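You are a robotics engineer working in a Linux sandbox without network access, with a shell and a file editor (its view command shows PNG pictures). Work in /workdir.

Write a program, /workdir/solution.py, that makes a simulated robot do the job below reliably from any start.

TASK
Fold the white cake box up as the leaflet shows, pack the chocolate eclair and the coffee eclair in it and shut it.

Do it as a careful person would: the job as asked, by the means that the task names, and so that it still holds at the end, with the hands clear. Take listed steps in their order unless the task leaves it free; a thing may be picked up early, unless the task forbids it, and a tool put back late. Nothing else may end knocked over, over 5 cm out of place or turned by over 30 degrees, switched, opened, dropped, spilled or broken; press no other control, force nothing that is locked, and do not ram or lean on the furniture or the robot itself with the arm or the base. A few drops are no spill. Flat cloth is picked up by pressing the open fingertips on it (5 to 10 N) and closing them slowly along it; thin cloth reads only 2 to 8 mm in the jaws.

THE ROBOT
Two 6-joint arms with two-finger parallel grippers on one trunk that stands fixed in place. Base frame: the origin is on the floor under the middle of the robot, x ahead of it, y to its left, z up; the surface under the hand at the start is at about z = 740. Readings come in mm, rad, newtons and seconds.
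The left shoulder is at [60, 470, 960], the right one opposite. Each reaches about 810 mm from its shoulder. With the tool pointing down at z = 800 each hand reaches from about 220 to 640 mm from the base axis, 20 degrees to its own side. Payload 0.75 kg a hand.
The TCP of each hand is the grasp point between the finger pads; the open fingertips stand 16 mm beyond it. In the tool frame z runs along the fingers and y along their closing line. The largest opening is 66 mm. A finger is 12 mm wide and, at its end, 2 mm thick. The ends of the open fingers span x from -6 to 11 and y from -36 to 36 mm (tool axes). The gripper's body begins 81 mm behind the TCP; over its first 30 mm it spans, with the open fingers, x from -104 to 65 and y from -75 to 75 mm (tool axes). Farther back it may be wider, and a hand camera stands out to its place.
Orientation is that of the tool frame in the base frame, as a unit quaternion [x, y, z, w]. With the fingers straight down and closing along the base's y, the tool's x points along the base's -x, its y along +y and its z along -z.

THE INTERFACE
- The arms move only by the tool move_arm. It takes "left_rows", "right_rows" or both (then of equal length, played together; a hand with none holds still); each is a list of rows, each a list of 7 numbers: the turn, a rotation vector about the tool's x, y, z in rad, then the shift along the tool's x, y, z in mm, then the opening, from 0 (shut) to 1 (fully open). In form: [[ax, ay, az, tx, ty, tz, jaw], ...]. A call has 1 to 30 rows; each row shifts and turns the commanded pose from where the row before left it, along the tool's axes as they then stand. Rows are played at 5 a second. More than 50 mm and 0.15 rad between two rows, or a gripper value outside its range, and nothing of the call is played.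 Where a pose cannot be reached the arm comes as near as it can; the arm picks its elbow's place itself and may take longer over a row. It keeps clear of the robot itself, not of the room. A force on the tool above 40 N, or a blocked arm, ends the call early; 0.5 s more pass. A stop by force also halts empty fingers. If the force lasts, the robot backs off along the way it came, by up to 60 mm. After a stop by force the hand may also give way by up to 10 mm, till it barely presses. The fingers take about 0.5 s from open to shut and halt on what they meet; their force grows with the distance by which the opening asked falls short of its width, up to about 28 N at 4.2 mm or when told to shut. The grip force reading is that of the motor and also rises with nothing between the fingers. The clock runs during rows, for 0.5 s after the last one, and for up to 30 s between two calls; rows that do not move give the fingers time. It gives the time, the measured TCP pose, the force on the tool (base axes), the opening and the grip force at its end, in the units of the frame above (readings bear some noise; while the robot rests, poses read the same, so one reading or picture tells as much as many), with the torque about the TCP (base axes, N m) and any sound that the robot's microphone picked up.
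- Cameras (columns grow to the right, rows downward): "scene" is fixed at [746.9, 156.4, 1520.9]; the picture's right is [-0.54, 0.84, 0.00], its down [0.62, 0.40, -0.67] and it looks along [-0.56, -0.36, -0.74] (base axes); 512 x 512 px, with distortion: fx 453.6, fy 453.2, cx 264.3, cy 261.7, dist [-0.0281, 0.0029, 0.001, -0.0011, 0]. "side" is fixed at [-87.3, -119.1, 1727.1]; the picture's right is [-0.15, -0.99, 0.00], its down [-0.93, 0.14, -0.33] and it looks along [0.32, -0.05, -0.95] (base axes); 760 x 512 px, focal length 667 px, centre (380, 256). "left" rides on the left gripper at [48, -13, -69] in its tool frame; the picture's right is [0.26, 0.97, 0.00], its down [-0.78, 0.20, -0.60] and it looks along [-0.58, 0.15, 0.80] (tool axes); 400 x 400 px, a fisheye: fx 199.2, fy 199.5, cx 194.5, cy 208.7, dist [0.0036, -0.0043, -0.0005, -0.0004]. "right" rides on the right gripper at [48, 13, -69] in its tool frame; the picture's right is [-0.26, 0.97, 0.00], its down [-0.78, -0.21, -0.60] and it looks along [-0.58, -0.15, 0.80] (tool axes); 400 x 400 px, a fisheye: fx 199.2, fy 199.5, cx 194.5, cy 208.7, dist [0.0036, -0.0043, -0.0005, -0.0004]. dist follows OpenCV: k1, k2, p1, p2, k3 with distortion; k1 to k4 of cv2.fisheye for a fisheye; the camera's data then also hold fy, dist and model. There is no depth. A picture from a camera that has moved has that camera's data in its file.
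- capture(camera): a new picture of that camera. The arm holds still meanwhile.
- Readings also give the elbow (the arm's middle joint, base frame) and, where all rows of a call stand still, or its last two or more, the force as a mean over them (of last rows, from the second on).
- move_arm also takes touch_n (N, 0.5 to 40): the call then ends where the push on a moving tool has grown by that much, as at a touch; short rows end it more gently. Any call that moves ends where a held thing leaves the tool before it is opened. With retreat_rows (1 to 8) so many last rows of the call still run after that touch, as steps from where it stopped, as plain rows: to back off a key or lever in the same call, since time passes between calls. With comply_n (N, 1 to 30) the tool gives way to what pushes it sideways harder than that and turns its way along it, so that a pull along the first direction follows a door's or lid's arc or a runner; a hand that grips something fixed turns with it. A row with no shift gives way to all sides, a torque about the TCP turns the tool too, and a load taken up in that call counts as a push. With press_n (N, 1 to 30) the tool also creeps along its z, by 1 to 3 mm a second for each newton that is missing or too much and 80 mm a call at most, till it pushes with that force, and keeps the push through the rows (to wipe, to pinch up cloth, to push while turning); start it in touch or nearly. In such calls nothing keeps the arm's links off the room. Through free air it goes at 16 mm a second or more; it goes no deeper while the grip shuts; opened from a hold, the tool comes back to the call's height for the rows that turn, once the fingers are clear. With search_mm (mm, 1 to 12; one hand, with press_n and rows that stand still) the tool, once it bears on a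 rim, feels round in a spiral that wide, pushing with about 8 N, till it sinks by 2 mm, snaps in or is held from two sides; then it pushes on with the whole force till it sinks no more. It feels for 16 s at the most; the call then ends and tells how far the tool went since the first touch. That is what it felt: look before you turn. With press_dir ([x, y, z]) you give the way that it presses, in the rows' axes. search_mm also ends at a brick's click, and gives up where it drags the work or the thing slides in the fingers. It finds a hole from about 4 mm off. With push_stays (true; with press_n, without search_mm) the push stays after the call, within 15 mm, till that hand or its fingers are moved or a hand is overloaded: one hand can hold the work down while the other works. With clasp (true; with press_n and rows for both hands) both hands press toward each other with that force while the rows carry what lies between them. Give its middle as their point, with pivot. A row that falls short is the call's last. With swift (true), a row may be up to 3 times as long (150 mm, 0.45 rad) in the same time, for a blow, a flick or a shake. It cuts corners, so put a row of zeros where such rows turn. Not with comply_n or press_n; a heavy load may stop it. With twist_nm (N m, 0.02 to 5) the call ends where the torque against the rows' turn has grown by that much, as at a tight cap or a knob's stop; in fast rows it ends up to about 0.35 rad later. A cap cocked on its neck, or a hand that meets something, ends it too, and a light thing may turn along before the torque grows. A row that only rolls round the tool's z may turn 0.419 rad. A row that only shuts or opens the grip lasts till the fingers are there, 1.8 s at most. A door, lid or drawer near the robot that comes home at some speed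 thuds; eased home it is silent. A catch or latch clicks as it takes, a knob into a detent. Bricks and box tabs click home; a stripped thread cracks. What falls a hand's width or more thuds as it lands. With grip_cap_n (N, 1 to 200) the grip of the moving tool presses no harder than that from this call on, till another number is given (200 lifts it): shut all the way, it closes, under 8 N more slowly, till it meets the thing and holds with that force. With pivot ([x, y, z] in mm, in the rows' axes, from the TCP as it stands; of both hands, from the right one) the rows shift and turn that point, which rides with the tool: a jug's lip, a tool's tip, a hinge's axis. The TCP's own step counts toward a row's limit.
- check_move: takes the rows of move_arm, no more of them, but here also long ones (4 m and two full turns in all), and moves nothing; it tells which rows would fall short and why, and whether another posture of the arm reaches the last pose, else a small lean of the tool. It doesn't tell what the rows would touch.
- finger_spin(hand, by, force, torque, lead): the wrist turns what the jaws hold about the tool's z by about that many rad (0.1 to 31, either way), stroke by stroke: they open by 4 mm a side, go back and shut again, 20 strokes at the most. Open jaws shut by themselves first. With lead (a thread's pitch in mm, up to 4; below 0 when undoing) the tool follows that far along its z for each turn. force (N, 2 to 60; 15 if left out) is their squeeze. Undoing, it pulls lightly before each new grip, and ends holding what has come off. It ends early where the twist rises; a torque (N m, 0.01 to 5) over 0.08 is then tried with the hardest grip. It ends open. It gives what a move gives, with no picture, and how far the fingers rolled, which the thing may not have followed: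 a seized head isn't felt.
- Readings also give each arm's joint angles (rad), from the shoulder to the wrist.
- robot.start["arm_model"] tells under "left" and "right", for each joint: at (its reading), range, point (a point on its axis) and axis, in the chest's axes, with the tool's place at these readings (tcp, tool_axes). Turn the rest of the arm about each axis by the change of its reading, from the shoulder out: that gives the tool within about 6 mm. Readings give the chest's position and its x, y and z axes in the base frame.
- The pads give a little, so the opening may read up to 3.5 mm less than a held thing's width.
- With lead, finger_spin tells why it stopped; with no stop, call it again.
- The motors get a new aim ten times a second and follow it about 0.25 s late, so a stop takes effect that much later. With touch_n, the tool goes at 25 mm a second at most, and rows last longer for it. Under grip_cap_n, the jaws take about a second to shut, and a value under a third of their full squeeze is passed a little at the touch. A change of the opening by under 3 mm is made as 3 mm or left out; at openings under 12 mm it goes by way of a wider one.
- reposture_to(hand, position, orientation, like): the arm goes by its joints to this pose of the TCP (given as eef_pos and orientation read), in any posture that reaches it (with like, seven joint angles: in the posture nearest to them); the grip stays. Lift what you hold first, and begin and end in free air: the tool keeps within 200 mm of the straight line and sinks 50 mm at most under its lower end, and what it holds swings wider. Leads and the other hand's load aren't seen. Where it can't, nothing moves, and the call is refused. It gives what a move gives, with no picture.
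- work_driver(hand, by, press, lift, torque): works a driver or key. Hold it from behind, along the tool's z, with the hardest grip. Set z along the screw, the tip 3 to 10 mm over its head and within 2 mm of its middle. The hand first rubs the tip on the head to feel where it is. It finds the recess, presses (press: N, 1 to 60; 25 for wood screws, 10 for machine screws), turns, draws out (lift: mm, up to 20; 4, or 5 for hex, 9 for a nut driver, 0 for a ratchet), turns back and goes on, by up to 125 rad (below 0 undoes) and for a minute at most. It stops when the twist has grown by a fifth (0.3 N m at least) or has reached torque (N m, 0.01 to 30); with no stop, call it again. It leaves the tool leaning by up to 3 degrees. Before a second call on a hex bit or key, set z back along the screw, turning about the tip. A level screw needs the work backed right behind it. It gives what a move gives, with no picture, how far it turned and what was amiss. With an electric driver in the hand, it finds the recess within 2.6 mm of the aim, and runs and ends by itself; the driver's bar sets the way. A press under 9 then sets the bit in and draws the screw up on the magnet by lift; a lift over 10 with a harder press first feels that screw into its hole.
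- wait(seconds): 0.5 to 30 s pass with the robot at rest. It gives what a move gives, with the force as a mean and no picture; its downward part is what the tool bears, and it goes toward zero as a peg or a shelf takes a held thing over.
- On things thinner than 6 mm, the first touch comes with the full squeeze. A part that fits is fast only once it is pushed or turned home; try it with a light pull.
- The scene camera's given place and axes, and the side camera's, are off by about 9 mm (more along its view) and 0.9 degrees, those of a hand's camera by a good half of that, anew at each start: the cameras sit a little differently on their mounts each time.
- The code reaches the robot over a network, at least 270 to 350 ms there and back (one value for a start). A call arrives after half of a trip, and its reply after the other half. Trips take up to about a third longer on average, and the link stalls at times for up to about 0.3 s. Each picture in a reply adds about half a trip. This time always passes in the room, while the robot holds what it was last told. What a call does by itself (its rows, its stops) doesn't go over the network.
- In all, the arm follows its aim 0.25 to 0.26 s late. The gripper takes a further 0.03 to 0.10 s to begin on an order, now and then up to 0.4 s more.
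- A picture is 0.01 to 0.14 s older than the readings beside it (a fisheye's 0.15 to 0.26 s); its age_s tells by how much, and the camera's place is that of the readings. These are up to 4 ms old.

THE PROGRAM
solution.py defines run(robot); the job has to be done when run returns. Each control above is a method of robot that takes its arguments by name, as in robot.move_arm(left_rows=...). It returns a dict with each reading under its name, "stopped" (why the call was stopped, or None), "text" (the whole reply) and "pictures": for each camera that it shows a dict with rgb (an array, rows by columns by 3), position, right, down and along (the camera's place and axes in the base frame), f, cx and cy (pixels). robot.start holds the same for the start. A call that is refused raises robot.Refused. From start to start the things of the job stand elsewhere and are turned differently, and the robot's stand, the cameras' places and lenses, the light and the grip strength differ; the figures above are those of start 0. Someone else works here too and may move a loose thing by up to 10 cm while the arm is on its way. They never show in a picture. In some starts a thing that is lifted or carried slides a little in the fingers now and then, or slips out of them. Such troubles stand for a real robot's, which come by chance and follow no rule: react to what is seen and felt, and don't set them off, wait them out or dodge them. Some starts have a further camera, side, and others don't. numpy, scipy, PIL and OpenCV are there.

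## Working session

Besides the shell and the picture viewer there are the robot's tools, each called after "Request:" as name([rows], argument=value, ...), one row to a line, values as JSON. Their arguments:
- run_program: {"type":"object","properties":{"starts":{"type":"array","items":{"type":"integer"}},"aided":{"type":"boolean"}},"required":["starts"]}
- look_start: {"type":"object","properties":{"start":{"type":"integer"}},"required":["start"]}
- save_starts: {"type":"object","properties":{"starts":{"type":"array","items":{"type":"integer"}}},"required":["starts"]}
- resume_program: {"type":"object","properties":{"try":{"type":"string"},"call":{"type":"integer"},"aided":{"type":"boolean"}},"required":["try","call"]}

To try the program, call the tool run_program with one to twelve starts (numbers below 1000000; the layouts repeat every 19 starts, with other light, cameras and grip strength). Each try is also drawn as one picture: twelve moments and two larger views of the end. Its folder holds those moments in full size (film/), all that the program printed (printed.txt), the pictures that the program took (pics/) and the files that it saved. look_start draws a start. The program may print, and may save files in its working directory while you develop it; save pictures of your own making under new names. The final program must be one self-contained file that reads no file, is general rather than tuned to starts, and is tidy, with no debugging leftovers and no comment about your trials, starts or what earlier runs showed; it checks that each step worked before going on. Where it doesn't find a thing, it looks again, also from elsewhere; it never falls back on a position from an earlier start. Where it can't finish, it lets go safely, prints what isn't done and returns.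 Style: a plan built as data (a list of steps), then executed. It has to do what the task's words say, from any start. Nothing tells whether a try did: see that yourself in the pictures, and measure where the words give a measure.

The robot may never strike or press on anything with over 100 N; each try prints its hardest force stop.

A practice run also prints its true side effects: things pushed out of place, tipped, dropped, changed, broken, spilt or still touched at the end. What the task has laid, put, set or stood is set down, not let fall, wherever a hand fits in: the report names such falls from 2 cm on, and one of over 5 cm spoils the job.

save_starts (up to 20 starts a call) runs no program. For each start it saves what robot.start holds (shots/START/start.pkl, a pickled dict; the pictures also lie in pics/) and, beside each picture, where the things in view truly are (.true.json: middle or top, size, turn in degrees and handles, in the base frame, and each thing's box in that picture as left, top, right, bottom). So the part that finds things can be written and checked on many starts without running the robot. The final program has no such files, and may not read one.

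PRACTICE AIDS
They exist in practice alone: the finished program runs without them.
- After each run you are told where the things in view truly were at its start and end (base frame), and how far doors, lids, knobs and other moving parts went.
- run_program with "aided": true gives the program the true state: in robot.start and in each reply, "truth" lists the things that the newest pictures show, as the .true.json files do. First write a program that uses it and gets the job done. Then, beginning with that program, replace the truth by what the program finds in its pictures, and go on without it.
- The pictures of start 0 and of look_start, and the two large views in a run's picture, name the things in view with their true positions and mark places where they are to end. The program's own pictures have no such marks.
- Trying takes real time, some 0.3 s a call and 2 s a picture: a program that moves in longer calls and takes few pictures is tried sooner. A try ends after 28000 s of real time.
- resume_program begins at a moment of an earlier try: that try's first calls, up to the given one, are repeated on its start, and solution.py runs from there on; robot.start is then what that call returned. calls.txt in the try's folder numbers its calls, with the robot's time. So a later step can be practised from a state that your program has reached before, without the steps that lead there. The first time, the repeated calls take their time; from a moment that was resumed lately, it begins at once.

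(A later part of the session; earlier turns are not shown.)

Request:
resume_program(try="044_start2", call=681, aided=true)

```text
start 2: the program ran to its end; ended at 1635 s after 65 calls; force stops 0; side effects: none; picture: runs/045_start2/film.png
truly, at the start (base frame, mm): white cake box middle [349.0, -236.0, 741.0], turned -177.0 degrees; chocolate eclair middle [478.0, 201.0, 756.0], turned -105.0 degrees; white cake box inside top [349.0, -238.0, 743.0], turned -177.0 degrees; coffee eclair middle [458.0, 127.0, 756.0], turned -105.0 degrees; white cake box left side middle [455.0, -230.0, 741.0], turned to 0.0 degrees (shut 90.0, open 0.0); white cake box left back ear middle [461.0, -341.0, 741.0], turned to 0.0 degrees (shut 90.0, open 0.0); white cake box back wall middle [355.0, -347.0, 741.0], turned to -0.0 degrees (shut 90.0, open 0.0); white cake box left front ear middle [448.0, -118.0, 741.0], turned to -0.0 degrees (shut 90.0, open 0.0); cake box leaflet middle [674.0, -267.0, 873.0], turned -89.0 degrees; white cake box front wall middle [343.0, -125.0, 741.0], turned to -0.0 degrees (shut 90.0, open 0.0); small baking tray middle [468.0, 164.0, 745.0], turned -105.0 degrees; white cake box right side middle [243.0, -242.0, 741.0], turned to 0.0 degrees (shut 90.0, open 0.0); white cake box left lid wing middle [457.0, -451.0, 741.0], turned to 0.0 degrees (shut 90.0, open 0.0); white cake box wall top middle [341.0, -97.0, 741.0], turned to -0.0 degrees (shut 90.0, open 0.0); white cake box right back ear middle [249.0, -352.0, 741.0], turned to 0.0 degrees (shut 90.0, open 0.0); white cake box lid middle [361.0, -453.0, 741.0], turned to 0.0 degrees (shut 90.0, open 0.0)
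truly, at the end (base frame, mm): white cake box middle [367.0, -144.0, 741.0], turned -179.0 degrees; chocolate eclair middle [478.0, 201.0, 756.0], turned -105.0 degrees; white cake box inside top [367.0, -146.0, 743.0], turned -179.0 degrees; coffee eclair middle [458.0, 127.0, 756.0], turned -105.0 degrees; white cake box right lid wing middle [299.0, -363.0, 775.0], turned to 98.9 degrees (shut 90.0, open 0.0); white cake box lid flap middle [375.0, -434.0, 787.0], turned to 100.1 degrees (shut 90.0, open 0.0); white cake box lid middle [373.0, -360.0, 756.0], turned to 5.5 degrees (shut 90.0, open 0.0); white cake box left lid wing middle [449.0, -359.0, 775.0], turned to 91.0 degrees (shut 90.0, open 0.0); white cake box right back ear middle [314.0, -235.0, 767.0], turned to 77.5 degrees (shut 90.0, open 0.0); white cake box back wall middle [370.0, -255.0, 743.0], turned to 2.9 degrees (shut 90.0, open 0.0); white cake box left back ear middle [425.0, -232.0, 767.0], turned to 77.4 degrees (shut 90.0, open 0.0); white cake box right side middle [285.0, -146.0, 766.0], turned to 88.7 degrees (shut 90.0, open 0.0); small baking tray middle [468.0, 164.0, 745.0], turned -105.0 degrees; white cake box left side middle [449.0, -142.0, 766.0], turned to 88.7 degrees (shut 90.0, open 0.0); white cake box wall top middle [365.0, -61.0, 791.0], turned to 79.2 degrees (shut 90.0, open 0.0); white cake box right front ear middle [312.0, -62.0, 767.0], turned to 89.6 degrees (shut 90.0, open 0.0)
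truly, parts that move: white cake box left side turns from 90 (shut) to 0 (open) degrees: 0 at the start, 0 to 89.2 on the way, 88.7 at the end; white cake box left back ear turns from 90 (shut) to 0 (open) degrees: 0 at the start, 0 to 77.5 on the way, 77.4 at the end; white cake box back wall turns from 90 (shut) to 0 (open) degrees: -0 at the start, -0.2 to 17.8 on the way, 2.9 at the end; white cake box left front ear turns from 90 (shut) to 0 (open) degrees: -0 at the start, -0 to 89.7 on the way, 89.7 at the end; white cake box front wall turns from 90 (shut) to 0 (open) degrees: -0 at the start, -0 to 89.8 on the way, 89.5 at the end; white cake box right side turns from 90 (shut) to 0 (open) degrees: 0 at the start, 0 to 88.7 on the way, 88.7 at the end; white cake box left lid wing turns from 90 (shut) to 0 (open) degrees: 0 at the start, 0 to 100.2 on the way, 91 at the end; white cake box wall top turns from 90 (shut) to 0 (open) degrees: -0 at the start, -0 to 79.6 on the way, 79.2 at the end
[695] lifted: l -1,-2,5 e -1,-2,2 w51.0 g0 F -3,6,24 r -2,-253,127 e -2,2,-0 w2.0 g20 F -5,-4,-0 | back=18 far back ear=78 far front ear=90 far side=89 far wing=91 flap=92 front=90 inner=100 lid=19 near back ear=78 near front ear=90 near side=89 near wing=99 top=79 | 367,-143,741 1
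[698] rest: | back=2 flap=95 lid=4 | 367,-143,741 1
[702] 40: l -1,-2,4 e -1,-2,1 w51.0 g0 F -1,3,25 r 0,-231,118 e 0,-1,1 w0.0 g7 F 10,-2,-6 | back=3 flap=100 lid=6 | 367,-144,741 1
[704] 70: l -0,-2,4 e -0,-2,1 w50.8 g0 F -0,3,24 r -1,-150,165 e -1,0,-1 w0.0 g7 F 1,-2,-6 |  | 367,-144,741 1
[706] 92: l -0,-2,4 e -0,-2,1 w50.8 g0 F -0,2,22 r -2,-85,171 e -2,0,-0 w0.0 g7 F -10,-4,1 |  | 367,-144,741 1
[709] rest: |  | 367,-144,741 1
MARK back wall call 711
MARK held call 716
[719] 90: l -0,88,45 e -0,3,-7 w51.0 g1 F 0,3,16 r -1,-91,176 e -1,-1,-1 w0.0 g7 F -9,-2,2 |  | 367,-143,741 1
[721] 120: l -0,88,45 e -0,3,-7 w51.0 g1 F -1,3,16 r -2,-31,154 e -2,-1,-1 w0.0 g7 F -9,-6,1 |  | 367,-143,741 1
[723] 140: l 0,88,45 e 0,3,-7 w51.0 g1 F -2,3,16 r -1,-1,129 e -1,-2,0 w0.0 g7 F -8,-7,1 |  | 367,-143,741 1
[725] 155: l 0,88,45 e 0,3,-7 w51.0 g1 F -1,3,16 r -2,20,105 e -2,-1,0 w0.0 g7 F -5,-4,3 | far back ear=77 | 367,-143,741 1
[727] 168: l 0,88,45 e 0,3,-7 w51.0 g1 F -1,4,16 r -2,31,81 e -2,-1,0 w0.0 g7 F -9,-9,1 |  | 367,-143,741 1
[729] 175: l 0,88,45 e 0,3,-7 w51.0 g0 F -1,3,15 r -1,35,67 e -1,-1,-0 w0.0 g7 F -8,-10,1 |  | 367,-143,741 1
[731] 182: l 0,88,45 e 0,3,-7 w51.0 g1 F -1,3,16 r 0,37,53 e 0,-1,1 w0.0 g7 F -9,-10,1 |  | 367,-144,741 1
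[734] pressed: l -6,95,26 e -6,10,-26 w51.0 g0 F 1,0,2 r -2,36,47 e -2,-2,-5 w0.0 g7 F -3,-3,1 |  | 367,-144,741 1
MARK shut call 735
[737] off: l -6,96,25 e -6,11,-27 w51.0 g0 F 0,1,3 r -1,38,76 e -1,-1,-0 w0.0 g7 F -2,-0,-9 |  | 367,-144,741 1
[746] end: |  | 367,-144,741 1
```

```bash
cd /workdir; wc -l dev/*.py; ls runs | tail -5
```

```text
   84 dev/arm0.py
   26 dev/cal0.py
  198 dev/calib.py
   39 dev/cam.py
   56 dev/dbg.py
   18 dev/e1.py
   11 dev/e10.py
   35 dev/e2.py
   23 dev/e3.py
   20 dev/e4.py
    2 dev/e5.py
   17 dev/e6.py
    5 dev/e7.py
    6 dev/e8.py
   14 dev/e9.py
   47 dev/fing.py
   47 dev/fit0.py
   90 dev/h.py
   43 dev/h2.py
   85 dev/kin.py
    9 dev/kp.py
   13 dev/maps.py
   11 dev/mk.py
   50 dev/model.py
   19 dev/mont.py
   34 dev/prep.py
  151 dev/rig.py
    8 dev/tilt.py
   25 dev/trk.py
   22 dev/trk2.py
   15 dev/trk3.py
   29 dev/util.py
 1252 total
041_start2
042_start2
043_start2
044_start2
045_start2
```

```bash
cd /workdir; cat dev/h.py; cat dev/h2.py; cat dev/e10.py
```

```text
def fing(B, R, p, sign, gap):
    """hand pose (and gap) that puts the inner face's tip of the finger on the tool's sign*y side at p (box frame)"""
    return (B @ pose(R, np.array(p, float) - R[:, 1] * sign * gap / 2), gap)
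def hinge(u, v, deg): return pose(rot(Z * np.radians(deg)), [u, v, 0])
def peek(g, tag, names, *hands):
    for cam in ('side', 'scene', 'left', 'right'):
        g.pic(cam, tag)
        if all(n in g.truth and g.truth[n]['n'] == g.n for n in names): break
    if hands or tag != 'see': g.say(tag, *hands)
def where(g):
    g.truth['box']['n'] == g.n or g.pic('side', 'where'); g.mem['B'] = g.mem['dB'] @ g.tbox(); return g.mem['B']
def drag(g, h, to, at=(0, -40), yaw=0):
    a = g.arms[h]; B = where(g); G = pose(down(yaw), [*at, 3])
    g.go(h, (shifted(B @ G, Z * 80), 66)); g.go(h, B @ G, step=12, rest=0)
    a.push = -10 * Z; g.go(h, a.aim, rest=2)
    g.go(h, to @ G, step=8, turn=0.03, rest=2)
    a.push = 0 * Z; g.go(h, shifted(a.aim, Z * 80)); where(g); g.say('dragged', h)
class Pinch:
    def __init__(s, g, h, Hb, name, yaw, off):
        s.g, s.h, s.H, s.name, s.yaw, s.off, s.a = g, h, where(g) @ Hb, name, yaw, off, g.arms[h]
    def f(s, th, gap, z=3, cmd=None): return fing(s.H, down(s.yaw, (th, 0)), (-s.off, 0, z), 1 if s.yaw > 0 else -1, gap)[0], gap if cmd is None else cmd
    def look(s, t): peek(s.g, t, [s.name], s.h)
    def go(s, *st, **k):
        if not s.g.go(s.h, *st, **k): raise GiveUp('stopped')
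    def sure(s, *st, **k):
        for i in range(4):
            if s.g.go(s.h, *st, **k): return
    def land(s, th, push=19, gap=66, z=3):
        if apart(s.a.aim, s.f(th, gap)[0])[0] > 50: s.go(s.f(th, gap, 70))
        s.go(s.f(th, gap, 12), step=14); s.g.settle(s.h)
        s.go(s.f(th, gap, z), step=3, rest=0)
        s.a.push = -push * Z; s.go(s.a.aim, rest=3)
    def leave(s):
        s.a.push = 0 * Z; s.go(s.a.aim, rest=2); s.go(shifted(s.a.aim, Z * 70))

def pick(g, h, Hb, L, name, yaw, bias=0, th=24, hold=8, cap=14, push=22, pull=5):
    w = 65; off = w - L - 5
    p = Pinch(g, h, Hb, name, yaw, off); f = p.f; t = -3.5 + bias
    p.land(t, push=4, gap=w, z=4.3); p.off = off + 8
    p.go(f(t, w, 4.3), step=4, rest=1); p.a.push = -push * Z; p.go(p.a.aim, rest=3); g.say('slid', h)
    rows = []; slide = w - L - 3
    for k, tilt in enumerate([t, t + 0.7, t + 1.4, t + 2.1, t + 3.2, *np.arange(2, th, 2.9), th]):
        done = slide * np.clip((k - 2) / 10, 0, 1); p.off = w - L - done + pull
        rows.append(f(tilt, w - done, cmd=w - done - min(7, 3.2 * (k + 1))))
    ok = g.play({h: rows}, rest=hold, grip_cap_n=cap); p.look(f'pick')
    p.a.push = 0 * Z; p.sure(p.a.aim, p.a.aim, p.a.aim, f(th, w - slide, 9, cmd=w - slide + 4), f(th - 6, 66, 14), f(0, 66, 25), rest=1)
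def carry(g, h, to, at=(81.5, 0), yaw=90):
    B = where(g); G = pose(down(yaw), [*at, 28])
    g.go(h, (shifted(B @ G, Z * 70), 30)); g.go(h, B @ G, step=14); g.settle(h); g.go(h, (B @ G, 0), rest=4, grip_cap_n=20)
    g.go(h, to @ G, step=10, turn=0.04, rest=2); g.settle(h); g.go(h, (to @ G, 30), rest=2); g.go(h, shifted(to @ G, Z * 70)); where(g); g.say('carried', h)
def stroke(g, h, Hb, L, name, yaw, r):
    edge = L * np.cos(np.radians(r)) + 1.5 * np.sin(np.radians(r))
    off, th0, th, hold, cap, push = (6, -0.5, 26, 14, 10, 17) if r < 13 else (4, 0, 42, 28, 12, 14)
    w = off + edge - 0.087 * L * np.sin(np.radians(r)); wide = min(66, w + 12)
    p = Pinch(g, h, Hb, name, yaw, off); f = p.f; p.land(th0, push=push, gap=wide)
    p.go(f(th0, w, cmd=w - 9), rest=5, grip_cap_n=cap); w0 = p.a.width
    p.off = 3
    w1 = w0 - 1.5 - (off - p.off)
    g.go(h, f(th, w1, cmd=w1 - 9), turn=0.05, rest=hold); p.look(f'r{r:.0f} w{w0:.0f}/{w:.0f}')
    p.a.push = 0 * Z; p.sure(p.a.aim, p.a.aim, f(th, wide, 5), f(0, wide, 25), rest=1)
def wrench(g, h, Hb, L, name, yaw, r, top=55):
    p = Pinch(g, h, Hb, name, yaw, 3); f = p.f; a = p.a; w = L * np.cos(np.radians(r)) + 14
    p.go(f(0, w, 60), f(0, w, 9), step=14)
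    p.sure(f(0, 3, 11, cmd=0), step=1.5, rest=3, grip_cap_n=28); p.look(f'r{r:.0f} closed')
    rho = max(18, (inv(p.H) @ a.tip())[2, 3])
    W = lambda th, gap, rho=rho: (p.H @ pose(rot(-Y * np.radians(th)), [0, 0, 1.5]) @ pose(down(yaw), [0, 0, rho]), gap)
    a.push = -3 * Z; th = 0
    for k in range(3):
        if g.go(h, *[W(t, 0) for t in np.arange(th, top, 3.5)], W(top, 0), rest=2): break
        th = np.degrees(np.arccos(-a.tip()[2, 2]))
    g.call('wait', seconds=9); p.look('wrench')
    a.push = 0 * Z
    p.sure(*[W(th, 0) for th in np.linspace(top, 0, 9)]); p.sure(W(0, 30), W(0, 30, 80)); g.anchor(h); p.look('done')
def wall(g, h, Hb, L, name, yaw):
    bias = [0, 1.2, -1.2] * 4
    for k in range(9):
        peek(g, 'see', [name]); r = max(0, g.truth[name]['now'])
        if r > 41: break
        if r < 5: pick(g, h, Hb, L, name, yaw, bias.pop(0))
        else: stroke(g, h, Hb, L, name, yaw, r)
    wrench(g, h, Hb, L, name, yaw, r); g.mark(name)
def press(g, h, Hb, L, name, yaw, top=168, off=46, s=29):
    p = Pinch(g, h, Hb, name, yaw, off)
    def at(phi, squeeze=2):
        t = np.radians(phi); x, z = off + s * np.cos(t) + 1.5 * np.sin(t), s * np.sin(t) - 1.5 * np.cos(t) - 1.5
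        gap = np.hypot(x, z); return p.f(np.degrees(np.arctan2(z, x)), gap, cmd=gap - squeeze)
    p.land(15, push=15, gap=66); p.go(p.f(20, 62), rest=0, grip_cap_n=28)
    g.play({h: [at(t) for t in np.arange(80, top + 1, 4)]}, rest=3); g.call('wait', seconds=8); p.look('press')
    p.sure(*[at(t, 0) for t in np.arange(top, 100, -12)], rest=0)
    p.a.push = 0 * Z; p.sure(p.a.aim, p.a.aim, p.f(25, 66, 8), p.f(15, 66, 70), rest=1); g.anchor(h); p.look('pressed')
def hold(g, h, at, yaw, lean, push=19, gap=50):
    a = g.arms[h]; B = where(g); G = B @ pose(down(yaw, lean), [*at, 3])
    g.go(h, (shifted(G, Z * 110), gap)); g.go(h, shifted(G, Z * 10), step=18); g.go(h, G, step=4, rest=0)
    a.push = -push * Z; g.go(h, a.aim, rest=3)
def unhold(g, h, park=True):
    a = g.arms[h]; a.push = 0 * Z
    for k in range(3):
        if g.go(h, a.aim, a.aim, a.aim, shifted(a.aim, Z * 110)): break
    if park: g.go(h, PARK[h]); g.anchor(h)
def ear(g, h, name, end, lean, rho=44, z=17, gap=14, probe=()):
    su, sv = (1 if 'far' in name else -1), (1 if 'front' in name else -1); B = where(g); turn = su * sv
    def at(th, dz=0, back=0):
        t = np.radians(th); d = np.array([-su * np.sin(t), sv * np.cos(t), 0]); n = np.array([-su * np.cos(t), -sv * np.sin(t), 0])
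        R = down(turn * (th - 90) + YAW0[h], lean); e = R[:, 1] * np.sign(R[:, 1] @ n)
        return B @ pose(R, np.array([su * 83.3, sv * 83.3, z + dz]) + rho * d - (1.5 + back) * n + e * gap / 2), gap
    g.go(h, at(0, 70, gap / 2)); g.go(h, at(0, 38, gap / 2), step=14); g.settle(h); g.go(h, at(0, 0, gap / 2), step=10); t0 = 0
    for t1 in (*probe, end):
        g.play({h: [at(t) for t in np.arange(t0, t1 + 1, 3)]}); t0 = t1
        if t1 == end: g.call('wait', seconds=8)
        peek(g, f'{name} {t1}', [name], *HANDS)
    g.play({h: [at(t, 0, gap / 2 * min(1, (end - t) / 30)) for t in np.arange(end, end * 0.6, -6)]}); g.go(h, shifted(g.arms[h].aim, Z * 70), step=14); peek(g, 'rest', [name])
YAW0 = {'left': 0, 'right': 0}
def follow(g, h, poses, chunk=7, gain=0.6, limit=0.03, **k):
    a = g.arms[h]
    for i in range(0, len(poses), chunk):
        if not g.play({h: poses[i:i + chunk]}, rest=1, **k): return False
        a.trim = np.clip(a.trim + gain * (a.joints_for(a.aim) - a.q), -limit, limit)
    return True
def lidpt(total, l, out=3.5):
    b = np.radians(min(total, 90.5)); t = np.radians(total)
    return np.array([0, -86.6 - 49 * np.cos(b) - l * np.cos(t) - out * np.sin(t), 1.5 + 49 * np.sin(b) + l * np.sin(t) - out * np.cos(t)])
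def backwall(g):
    hold(g, 'left', (0, 0), 90, (5, -27)); B = where(g); h = 'right'; N = ['back', 'lid']
    G = lambda b, gap, up=0: (B @ pose(p=[0, -86.6, 1.5]) @ pose(rot(-X * np.radians(b))) @ pose(down(0, (0, -8)), [0, -209.5 + up * 0.14, 17 + up]), gap)
    g.go(h, G(0, 30, 70)); g.go(h, G(0, 30), step=14); g.settle(h); g.go(h, G(0, 0), rest=3, grip_cap_n=20)
    g.play({h: [G(b, 0) for b in np.arange(0, 33, 2)]}, rest=30); peek(g, 'lifted', N, *HANDS)
    g.play({h: [G(b, 0) for b in np.arange(30, 15, -3)]}); g.go(h, G(16, 30), G(16, 30, 60)); peek(g, 'rest', N)
    P = lambda p, t: (B @ pose(down(0, (0, t)), p), 0)
    g.go(h, P([0, -340, 150], 30), P([0, -325, 25], 50)); g.go(h, P([0, -283, 22], 50), step=8, grip_cap_n=200); b0 = 8
    for b1 in (40, 70, 92):
        g.play({h: [P(lidpt(b, 148 - b * 0.3), 50) for b in np.arange(b0, b1 + 0.1, 2)]}, rest=2); b0 = b1; peek(g, f'{b1}', N, *HANDS)
    g.call('wait', seconds=8)
    g.play({h: [P(lidpt(b, 120), 50) for b in np.arange(90, 40, -6)]}); peek(g, 'rest', N); unhold(g, 'left', park=False); g.mark('back wall')
def main(g):
    backwall(g)
    B = where(g); h = 'right'; N = ['back', 'lid']; a = g.arms['left']
    G = B @ pose(down(90, (0, -42)), [0, 85, 52])
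    g.go('left', (shifted(G, Z * 60), 50)); g.go('left', shifted(G, Z * 10), step=12); g.settle('left'); g.go('left', G, step=3); a.push = -16 * Z; g.go('left', G, rest=3); g.mark('held')
    P = lambda b: (B @ pose(down(0, (0, np.interp(b, [90, 135, 180], [50, 35, 10]))), lidpt(b, np.interp(b, [45, 130, 180], [140, 115, 125]))), 0); b0 = 45
    for b1 in (90, 120, 140, 155, 168, 175, 182):
        g.play({h: [P(b) for b in np.arange(b0, b1 + 0.1, 1.5)]}, rest=2); b0 = b1; peek(g, f'{b1}', N, *HANDS)
    g.arms[h].push = -6 * Z; g.go(h, g.arms[h].aim, rest=3); g.call('wait', seconds=8); peek(g, 'pressed', N, *HANDS); g.mark('shut')
    g.arms[h].push = 0 * Z; g.go(h, shifted(g.arms[h].aim, Z * 25), step=5); peek(g, 'off', N, *HANDS)
    g.go(h, shifted(g.arms[h].aim, [0, -50, 100]), step=10); unhold(g, 'left'); g.go(h, PARK[h]); peek(g, 'end', ['x'])
```

```bash
cd /workdir; cat dev/rig.py dev/dbg.py dev/prep.py dev/mk.py dev/model.py
```

```text
HANDS = ("left", "right")
SPAN = 66.0
DOWN = np.diag([-1.0, 1.0, -1.0])
SOFTNESS = np.radians([0.45, 0.22, 0.2, 0.25, 0.25, 1.0])


class GiveUp(Exception):
    pass


def down(yaw=0.0, lean=(0.0, 0.0)):
    """Fingers down, turned by yaw about the vertical, then swung by so many degrees to point toward lean."""
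    return rot(np.cross(np.radians([lean[0], lean[1], 0.0]), Z)) @ rot(Z * np.radians(yaw)) @ DOWN


def between(A, B, t):
    return pose(A[:3, :3] @ rot(rotvec(A[:3, :3].T @ B[:3, :3]) * t), A[:3, 3] + (B[:3, 3] - A[:3, 3]) * t)


def apart(A, B):
    return np.linalg.norm(B[:3, 3] - A[:3, 3]), np.linalg.norm(rotvec(A[:3, :3].T @ B[:3, :3]))


def shifted(T, by):
    return pose(T[:3, :3], T[:3, 3] + by)


class Arm:
    """One arm: its calibration, and the commands that bring the true fingertips to a pose."""

    def __init__(self, name):
        self.name = name
        self.offsets, self.mount = np.zeros(6), MOUNT[name]
        self.q = self.command = self.aim = None
        self.gap = self.width = SPAN
        self.way, self.trim = np.zeros(6), np.zeros(6)
        self.push, self.load = np.zeros(3), np.zeros(3)

    def tip(self):
        return forward(self.name, self.q + self.offsets) @ TIP

    def camera(self):
        return forward(self.name, self.q + self.offsets) @ self.mount

    def joints_for(self, T):
        q = inverse(self.name, T @ inv(TIP))
        return None if q is None else q - self.offsets

    def slack(self, q):
        """By how much each joint sags under the arm's weight, and by how much friction holds it back."""
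        T, points, axes = chain(self.name, q)
        hand = T[:3, 3] - 100 * T[:3, 2]
        lever = lambda p, j: axes[j] @ np.cross(Z, p - points[j]) / 1000
        shoulder = 0.6 * lever(points[2], 1) + 0.8 * lever(points[3], 1) + lever(hand, 1)
        elbow = 0.8 * lever(points[3], 2) + lever(hand, 2)
        sag = [0, -1.32 * shoulder, -0.4 * elbow, -6 * lever(hand, 3), -3 * lever(hand, 4), 0]
        return np.radians(sag), np.radians([0.1, 0.08 + 0.68 * shoulder, 0.3, 0.1, 0.11, 0.1])

    def row(self, T, gap):
        q, before = self.joints_for(T), self.joints_for(self.aim)
        if q is None:
            raise GiveUp(f"the {self.name} hand cannot reach {T[:3, 3].round()}")
        if before is not None:
            self.way = np.clip(self.way + (q - before) / np.radians(0.12), -1, 1)
        sag, friction = self.slack(q)
        self.load = self.load + np.clip(self.push - self.load, -7, 7)
        give = SOFTNESS * (jacobian(self.name, q)[:3].T @ self.load) / 1000
        command = forward(self.name, q + sag + friction * self.way + give + self.trim)
        step = untwist(inv(self.command) @ command)
        self.command, self.aim, self.gap = command, T, gap
        return [float(x) for x in (*step, np.clip(gap / SPAN, 0, 1))]

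    def course(self, stops, step, turn):
        """Evenly spaced poses and openings through the stops, each a pose or a pose with an opening."""
        A, gap, out = self.aim, self.gap, []
        for stop in stops:
            B, to = stop if isinstance(stop, tuple) else (stop, gap)
            distance, angle = apart(A, B)
            count = int(np.ceil(max(distance / step, angle / turn, abs(to - gap) / 22, 1) - 1e-6))
            out += [(between(A, B, k / count), gap + (to - gap) * k / count) for k in range(1, count + 1)]
            A, gap = B, to
        return out


class Rig:
    """The robot, moved by the poses of its fingertips."""

    def __init__(self, robot):
        self.robot = robot
        self.arms = {name: Arm(name) for name in HANDS}
        self.reading = {}
        self.note(robot.start)

    def note(self, reply):
        self.reading = {**self.reading, **reply}
        for name, arm in self.arms.items():
            if f"{name}_joint angles" in reply:
                arm.q = np.delete(np.array(reply[f"{name}_joint angles"], float), 2)
                arm.width = reply[f"{name}_grip_width"]
        return reply

    def call(self, control, **arguments):
        return self.note(getattr(self.robot, control)(**arguments))

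    def look(self, camera):
        return self.call("capture", camera=camera)["pictures"][camera]

    def anchor(self, hand, rise=0.0):
        """Gives the arm an absolute command near where it is, so that the commanded pose is known."""
        arm = self.arms[hand]
        T = shifted(forward(hand, arm.q + arm.slack(arm.q)[0]), Z * rise)
        self.call("reposture_to", hand=hand, position=T[:3, 3].tolist(),
                  orientation=Rotation.from_matrix(T[:3, :3]).as_quat().tolist())
        arm.command, arm.aim, arm.way, arm.trim = T, arm.tip(), np.zeros(6), np.zeros(6)

    def play(self, courses, rest=1, **options):
        """Plays lists of (pose, opening), one row each, for one hand or both. False if it was stopped."""
        count = max(len(c) for c in courses.values()) + rest
        for first in range(0, count, 30):
            rows = {f"{hand}_rows": [self.arms[hand].row(*c[min(k, len(c) - 1)])
                                     for k in range(first, min(count, first + 30))] for hand, c in courses.items()}
            reply = self.call("move_arm", **rows, **options)
            if reply["stopped"]:
                print("stopped:", reply["stopped"][:90])
                for hand, arm in self.arms.items():
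                    arm.command, arm.aim = forward(hand, arm.q + arm.slack(arm.q)[0]), arm.tip()
                    arm.way, arm.trim, arm.load = np.zeros(6), np.zeros(6), np.zeros(3)
                return False
        return True

    def go(self, hand, *stops, step=28.0, turn=0.09, rest=1, **options):
        return self.play({hand: self.arms[hand].course(stops, step, turn)}, rest, **options)

    def go_both(self, left, right, step=28.0, turn=0.09, rest=1, **options):
        return self.play({"left": self.arms["left"].course(left, step, turn),
                          "right": self.arms["right"].course(right, step, turn)}, rest, **options)

    def error(self, hand):
        arm = self.arms[hand]
        return arm.tip()[:3, 3] - arm.aim[:3, 3]

    def settle(self, hand, tolerance=1.5, tries=2):
        """In free air: trims the command till the fingertips are where they were sent."""
        arm = self.arms[hand]
        for _ in range(tries):
            if np.linalg.norm(self.error(hand)) < tolerance:
                break
            arm.trim = np.clip(arm.trim + 0.8 * (arm.joints_for(arm.aim) - arm.q), -0.02, 0.02)
            self.go(hand, arm.aim)

import pickle, base64, copy
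np.set_printoptions(suppress=True, precision=1, linewidth=220)
LOG = []
SHORT = {'left side':'far side','right side':'near side','left front ear':'far front ear','right front ear':'near front ear','left back ear':'far back ear','right back ear':'near back ear','left lid wing':'far wing','right lid wing':'near wing','front wall':'front','wall top':'top','inner wall':'inner','back wall':'back','lid flap':'flap','white cake box':'box'}
class Dev(Rig):
    def __init__(s, robot):
        s.odd = None; s.said = {}; s.truth = {}; s.n = 0; s.tag = ''; s.mem = {}
        super().__init__(robot)
        if STATE:
            st = pickle.loads(base64.b64decode(STATE))
            for h in HANDS: s.arms[h].__dict__.update(st['arms'][h])
            s.truth = {**st['truth'], **s.truth}; s.n = st['n']; s.mem = st['mem']
    def note(s, r):
        for t in r.get('truth') or []:
            n = t['name'].replace('white cake box ', ''); s.truth[SHORT.get(n, n)] = dict(t, n=s.n)
        return super().note(r)
    def call(s, control, **kw):
        s.n += 1
        r = super().call(control, **kw)
        e = dict(kind='pic' if control == 'capture' else 'move', n=s.n, tag=s.tag, r={k: v for k, v in s.reading.items() if k not in ('pictures', 'truth', 'text')}, truth=dict(s.truth),
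                 arms={h: copy.deepcopy(a.__dict__) for h, a in s.arms.items()}, mem=copy.deepcopy(s.mem))
        if control == 'capture': e.update(cam=kw['camera'], pic=r['pictures'][kw['camera']])
        else:
            e['text'] = r.get('text', '')
            odd = [l for l in e['text'].split('\n') if l.strip() and 'joints allow' not in l and not l.startswith(('time_s', 'left_', 'right_', 'chest', 'truth'))]
            odd = [l for l in odd if not l.startswith(('stops so far', 'stopped in'))]
            if odd and odd != s.odd: print('   TEXT', ' / '.join(odd)[:300])
            if 'out of reach' in e['text']: LOG.append(e); raise GiveUp('short')
            s.odd = odd
        LOG.append(e)
        return r
    def pic(s, cam, tag=''):
        s.tag = tag; return s.look(cam)
    def mark(s, name):
        s.call('wait', seconds=0.5); print(f'MARK {name} call {s.n}')
    def tbox(s):
        b = s.truth['box']; return flat_pose([b['centre'][0], b['centre'][1], np.radians(b['yaw'] + 180)])
    def tang(s):
        return {n: t['now'] for n, t in s.truth.items() if 'now' in t}
    def say(s, tag, *hands):
        B = s.mem.get('B', s.tbox()); b = s.truth['box']; I = lambda v: ','.join(f'{x:.0f}' for x in v)
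        out = f'[{s.n}] {tag}: '
        for h in hands:
            a = s.arms[h]; out += f"{h[0]} {I((inv(B) @ a.tip())[:3, 3])} e {I(B[:3,:3].T @ s.error(h))} w{a.width:.1f} g{s.reading[h + '_finger_force']:.0f} F {I(B[:3,:3].T @ s.reading[h + '_wrist_force'])} "
        new = {n: round(t['now']) for n, t in s.truth.items() if 'now' in t}
        print(out + '| ' + ' '.join(f"{n}={v}" for n, v in sorted(new.items()) if abs(v - s.said.get(n, 0)) > 0) + f" | {I(b['centre'])} {(b['yaw'] + 360) % 360 - 180:.0f}" + (f" t{b['tilt']}" if b['tilt'] else ''))
        s.said = new

def run(robot):
    try:
        main(Dev(robot))
    except GiveUp as e:
        print('GIVEUP', e)
    finally:
        pickle.dump(LOG, open('log.pkl', 'wb'))

PARK = {'left': pose(down(), [300, 330, 980]), 'right': pose(down(), [300, -380, 980])}
def aimed(h, R, target, dist):
    C = inv(TIP) @ MOUNT[h]
    return pose(R, np.array(target) - R @ (C[:3, 3] + C[:3, 2] * dist))
VIEWS = {'right': [((60, -30), 0, (-25, 10), 250), ((0, 40), 50, (-10, 10), 230), ((0, -90), -40, (-15, 10), 230), ((0, 90), 90, (0, 25), 220), ((60, -90), 0, (10, 0), 200)],
         'left': [((0, 40), -90, (0, -5), 260), ((20, 70), -45, (-10, -20), 240), ((-20, 70), -125, (10, -10), 240), ((0, 60), -90, (15, -30), 230), ((30, 100), -10, (-10, -25), 220)]}
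def prep(g, hands=HANDS):
    for h in HANDS: g.anchor(h)
    g.go_both([PARK['left']], [PARK['right']])
    B = g.tbox(); mounts = {}; views = []
    for h in ('right', 'left'):
        if h not in hands: continue
        shots = []
        for at, yaw, lean, dist in VIEWS[h]:
            T = aimed(h, down(yaw, lean), apply(B, [*at, 0]), dist); T[2, 3] = max(T[2, 3], TABLE + 80)
            for k in range(30):
                if g.arms[h].joints_for(shifted(T, unit((T[:3, 3] - SHOULDER[h]) * [1, 1, 0]) * 15)) is not None: break
                T = shifted(T, -unit((T[:3, 3] - SHOULDER[h]) * [1, 1, 0]) * 10)
            else: print('skip', h, at); continue
            g.go(h, T, rest=3); shots.append((g.pic(h, 'cal'), g.arms[h].q))
        g.go(h, PARK[h])
        mounts[h] = fit_mount(h, [(p, SPAN) for p, q in shots])
        for p, q in shots:
            T, H, n = fit_blank(p, inv(forward(h, q) @ MOUNT[h] @ twist(mounts[h][0])) @ B)
            print(n, end=' ')
            if n > 90: views.append((h, q, T, H, 0))
            else: print('poor view', h, n)
    arms, places = calibrate(mounts, views, [B])
    for h in arms:
        a = g.arms[h]; a.offsets, a.mount = arms[h]; a.aim = a.tip(); print(h, np.degrees(a.offsets))
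    g.mem['B'] = places[0]; g.mem['dB'] = places[0] @ inv(B)
    print('box', flat_coordinates(places[0]) - flat_coordinates(B))
    g.mark('prep')
# usage: mk.py exp.py [run call]
import sys,pickle,glob,base64,os
D='/workdir/dev/'
parts=[p for p in 'kin cam model calib rig see'.split() if os.path.exists(D+p+'.py')]
src=''.join(open(D+p+'.py').read() for p in parts)
state=''
if len(sys.argv)>2:
    a=sys.argv[2].split('.'); run=sorted(glob.glob(f'/workdir/runs/{int(a[0]):03d}_'+(f'start{a[1]}' if len(a)>1 else '*')))[0]
    e=[l for l in pickle.load(open(run+'/log.pkl','rb')) if l['n']==int(sys.argv[3])][0]
    state=base64.b64encode(pickle.dumps({k:e[k] for k in('arms','truth','n','mem')})).decode(); print(run)
open('/workdir/solution.py','w').write(src+f'\nSTATE={state!r}\n'+open(D+'dbg.py').read()+''.join(open(D+f).read() for f in sys.argv[1].split(',')))


# The blank, flat, in the box frame: u across (away from the robot), v toward the front wall.
BOARD = 3.0
HALF_PANELS = {
    # name: (parent, hinge point, hinge axis, outline of the half at u > 0)
    "base": (None, None, None, [(0, 86.6), (81.5, 86.6), (81.5, -86.6), (0, -86.6)]),
    "front": ("base", (0, 86.6), X, [(0, 135.6), (81.5, 135.6), (81.5, 86.6), (0, 86.6)]),
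    "top": ("front", (0, 135.6), X, [(0, 142.3), (79, 142.3), (79, 135.6), (0, 135.6)]),
    "inner": ("top", (0, 142.3), X, [(0, 188.5), (27, 188.5), (29, 192), (61, 192), (63, 188.5),
                                     (76.3, 188.5), (79, 142.3), (0, 142.3)]),
    "back": ("base", (0, -86.6), -X, [(0, -86.6), (81.5, -86.6), (81.5, -135.5), (0, -135.5)]),
    "lid": ("back", (0, -135.5), -X, [(0, -135.5), (77.2, -135.5), (77.2, -299.1), (0, -299.1)]),
    "flap": ("lid", (0, -299.1), -X, [(0, -299.1), (72, -299.1), (60, -339), (0, -339)]),
}
PAIRED_PANELS = {
    "side": ("base", (81.5, 0), -Y, [(81.5, 83.3), (130.5, 83.3), (130.5, -83.3), (81.5, -83.3)]),
    "front ear": ("side", (0, 83.3), X, [(84.5, 83.3), (84.5, 142), (118, 142), (129, 122), (129, 83.3)]),
    "back ear": ("side", (0, -83.3), -X, [(84.5, -83.3), (129, -83.3), (129, -119), (118, -139.5),
                                          (84.5, -139.5)]),
    "wing": ("lid", (77.2, 0), -Y, [(77.2, -142), (87, -146), (97, -156), (108, -171), (117, -187),
                                    (117, -277), (77.2, -292)]),
}
SIDES = {"far": 1, "near": -1}


def build_panels():
    panels = {}
    for name, (parent, point, axis, half) in HALF_PANELS.items():
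        panels[name] = (parent, point, axis, np.array(half[1:-1] + [(-u, v) for u, v in half[-2:0:-1]], float))
    for side, sign in SIDES.items():
        for name, (parent, point, axis, outline) in PAIRED_PANELS.items():
            panels[f"{side} {name}"] = (f"{side} side" if parent == "side" else parent, (point[0] * sign, point[1]),
                                        axis * [1, sign, 1], np.array(outline[::sign], float) * [sign, 1])
    return panels


PANELS = build_panels()


def panel_poses(angles):
    """For each panel, where its flat points get to (box frame) at these crease angles in degrees."""
    poses = {}
    for name, (parent, point, axis, _) in PANELS.items():
        if parent is None:
            poses[name] = np.eye(4)
        else:
            R, c = rot(axis * np.radians(angles.get(name, 0.0))), np.array([*point, BOARD / 2])
            poses[name] = poses[parent] @ pose(R, c - R @ c)
    return poses
```

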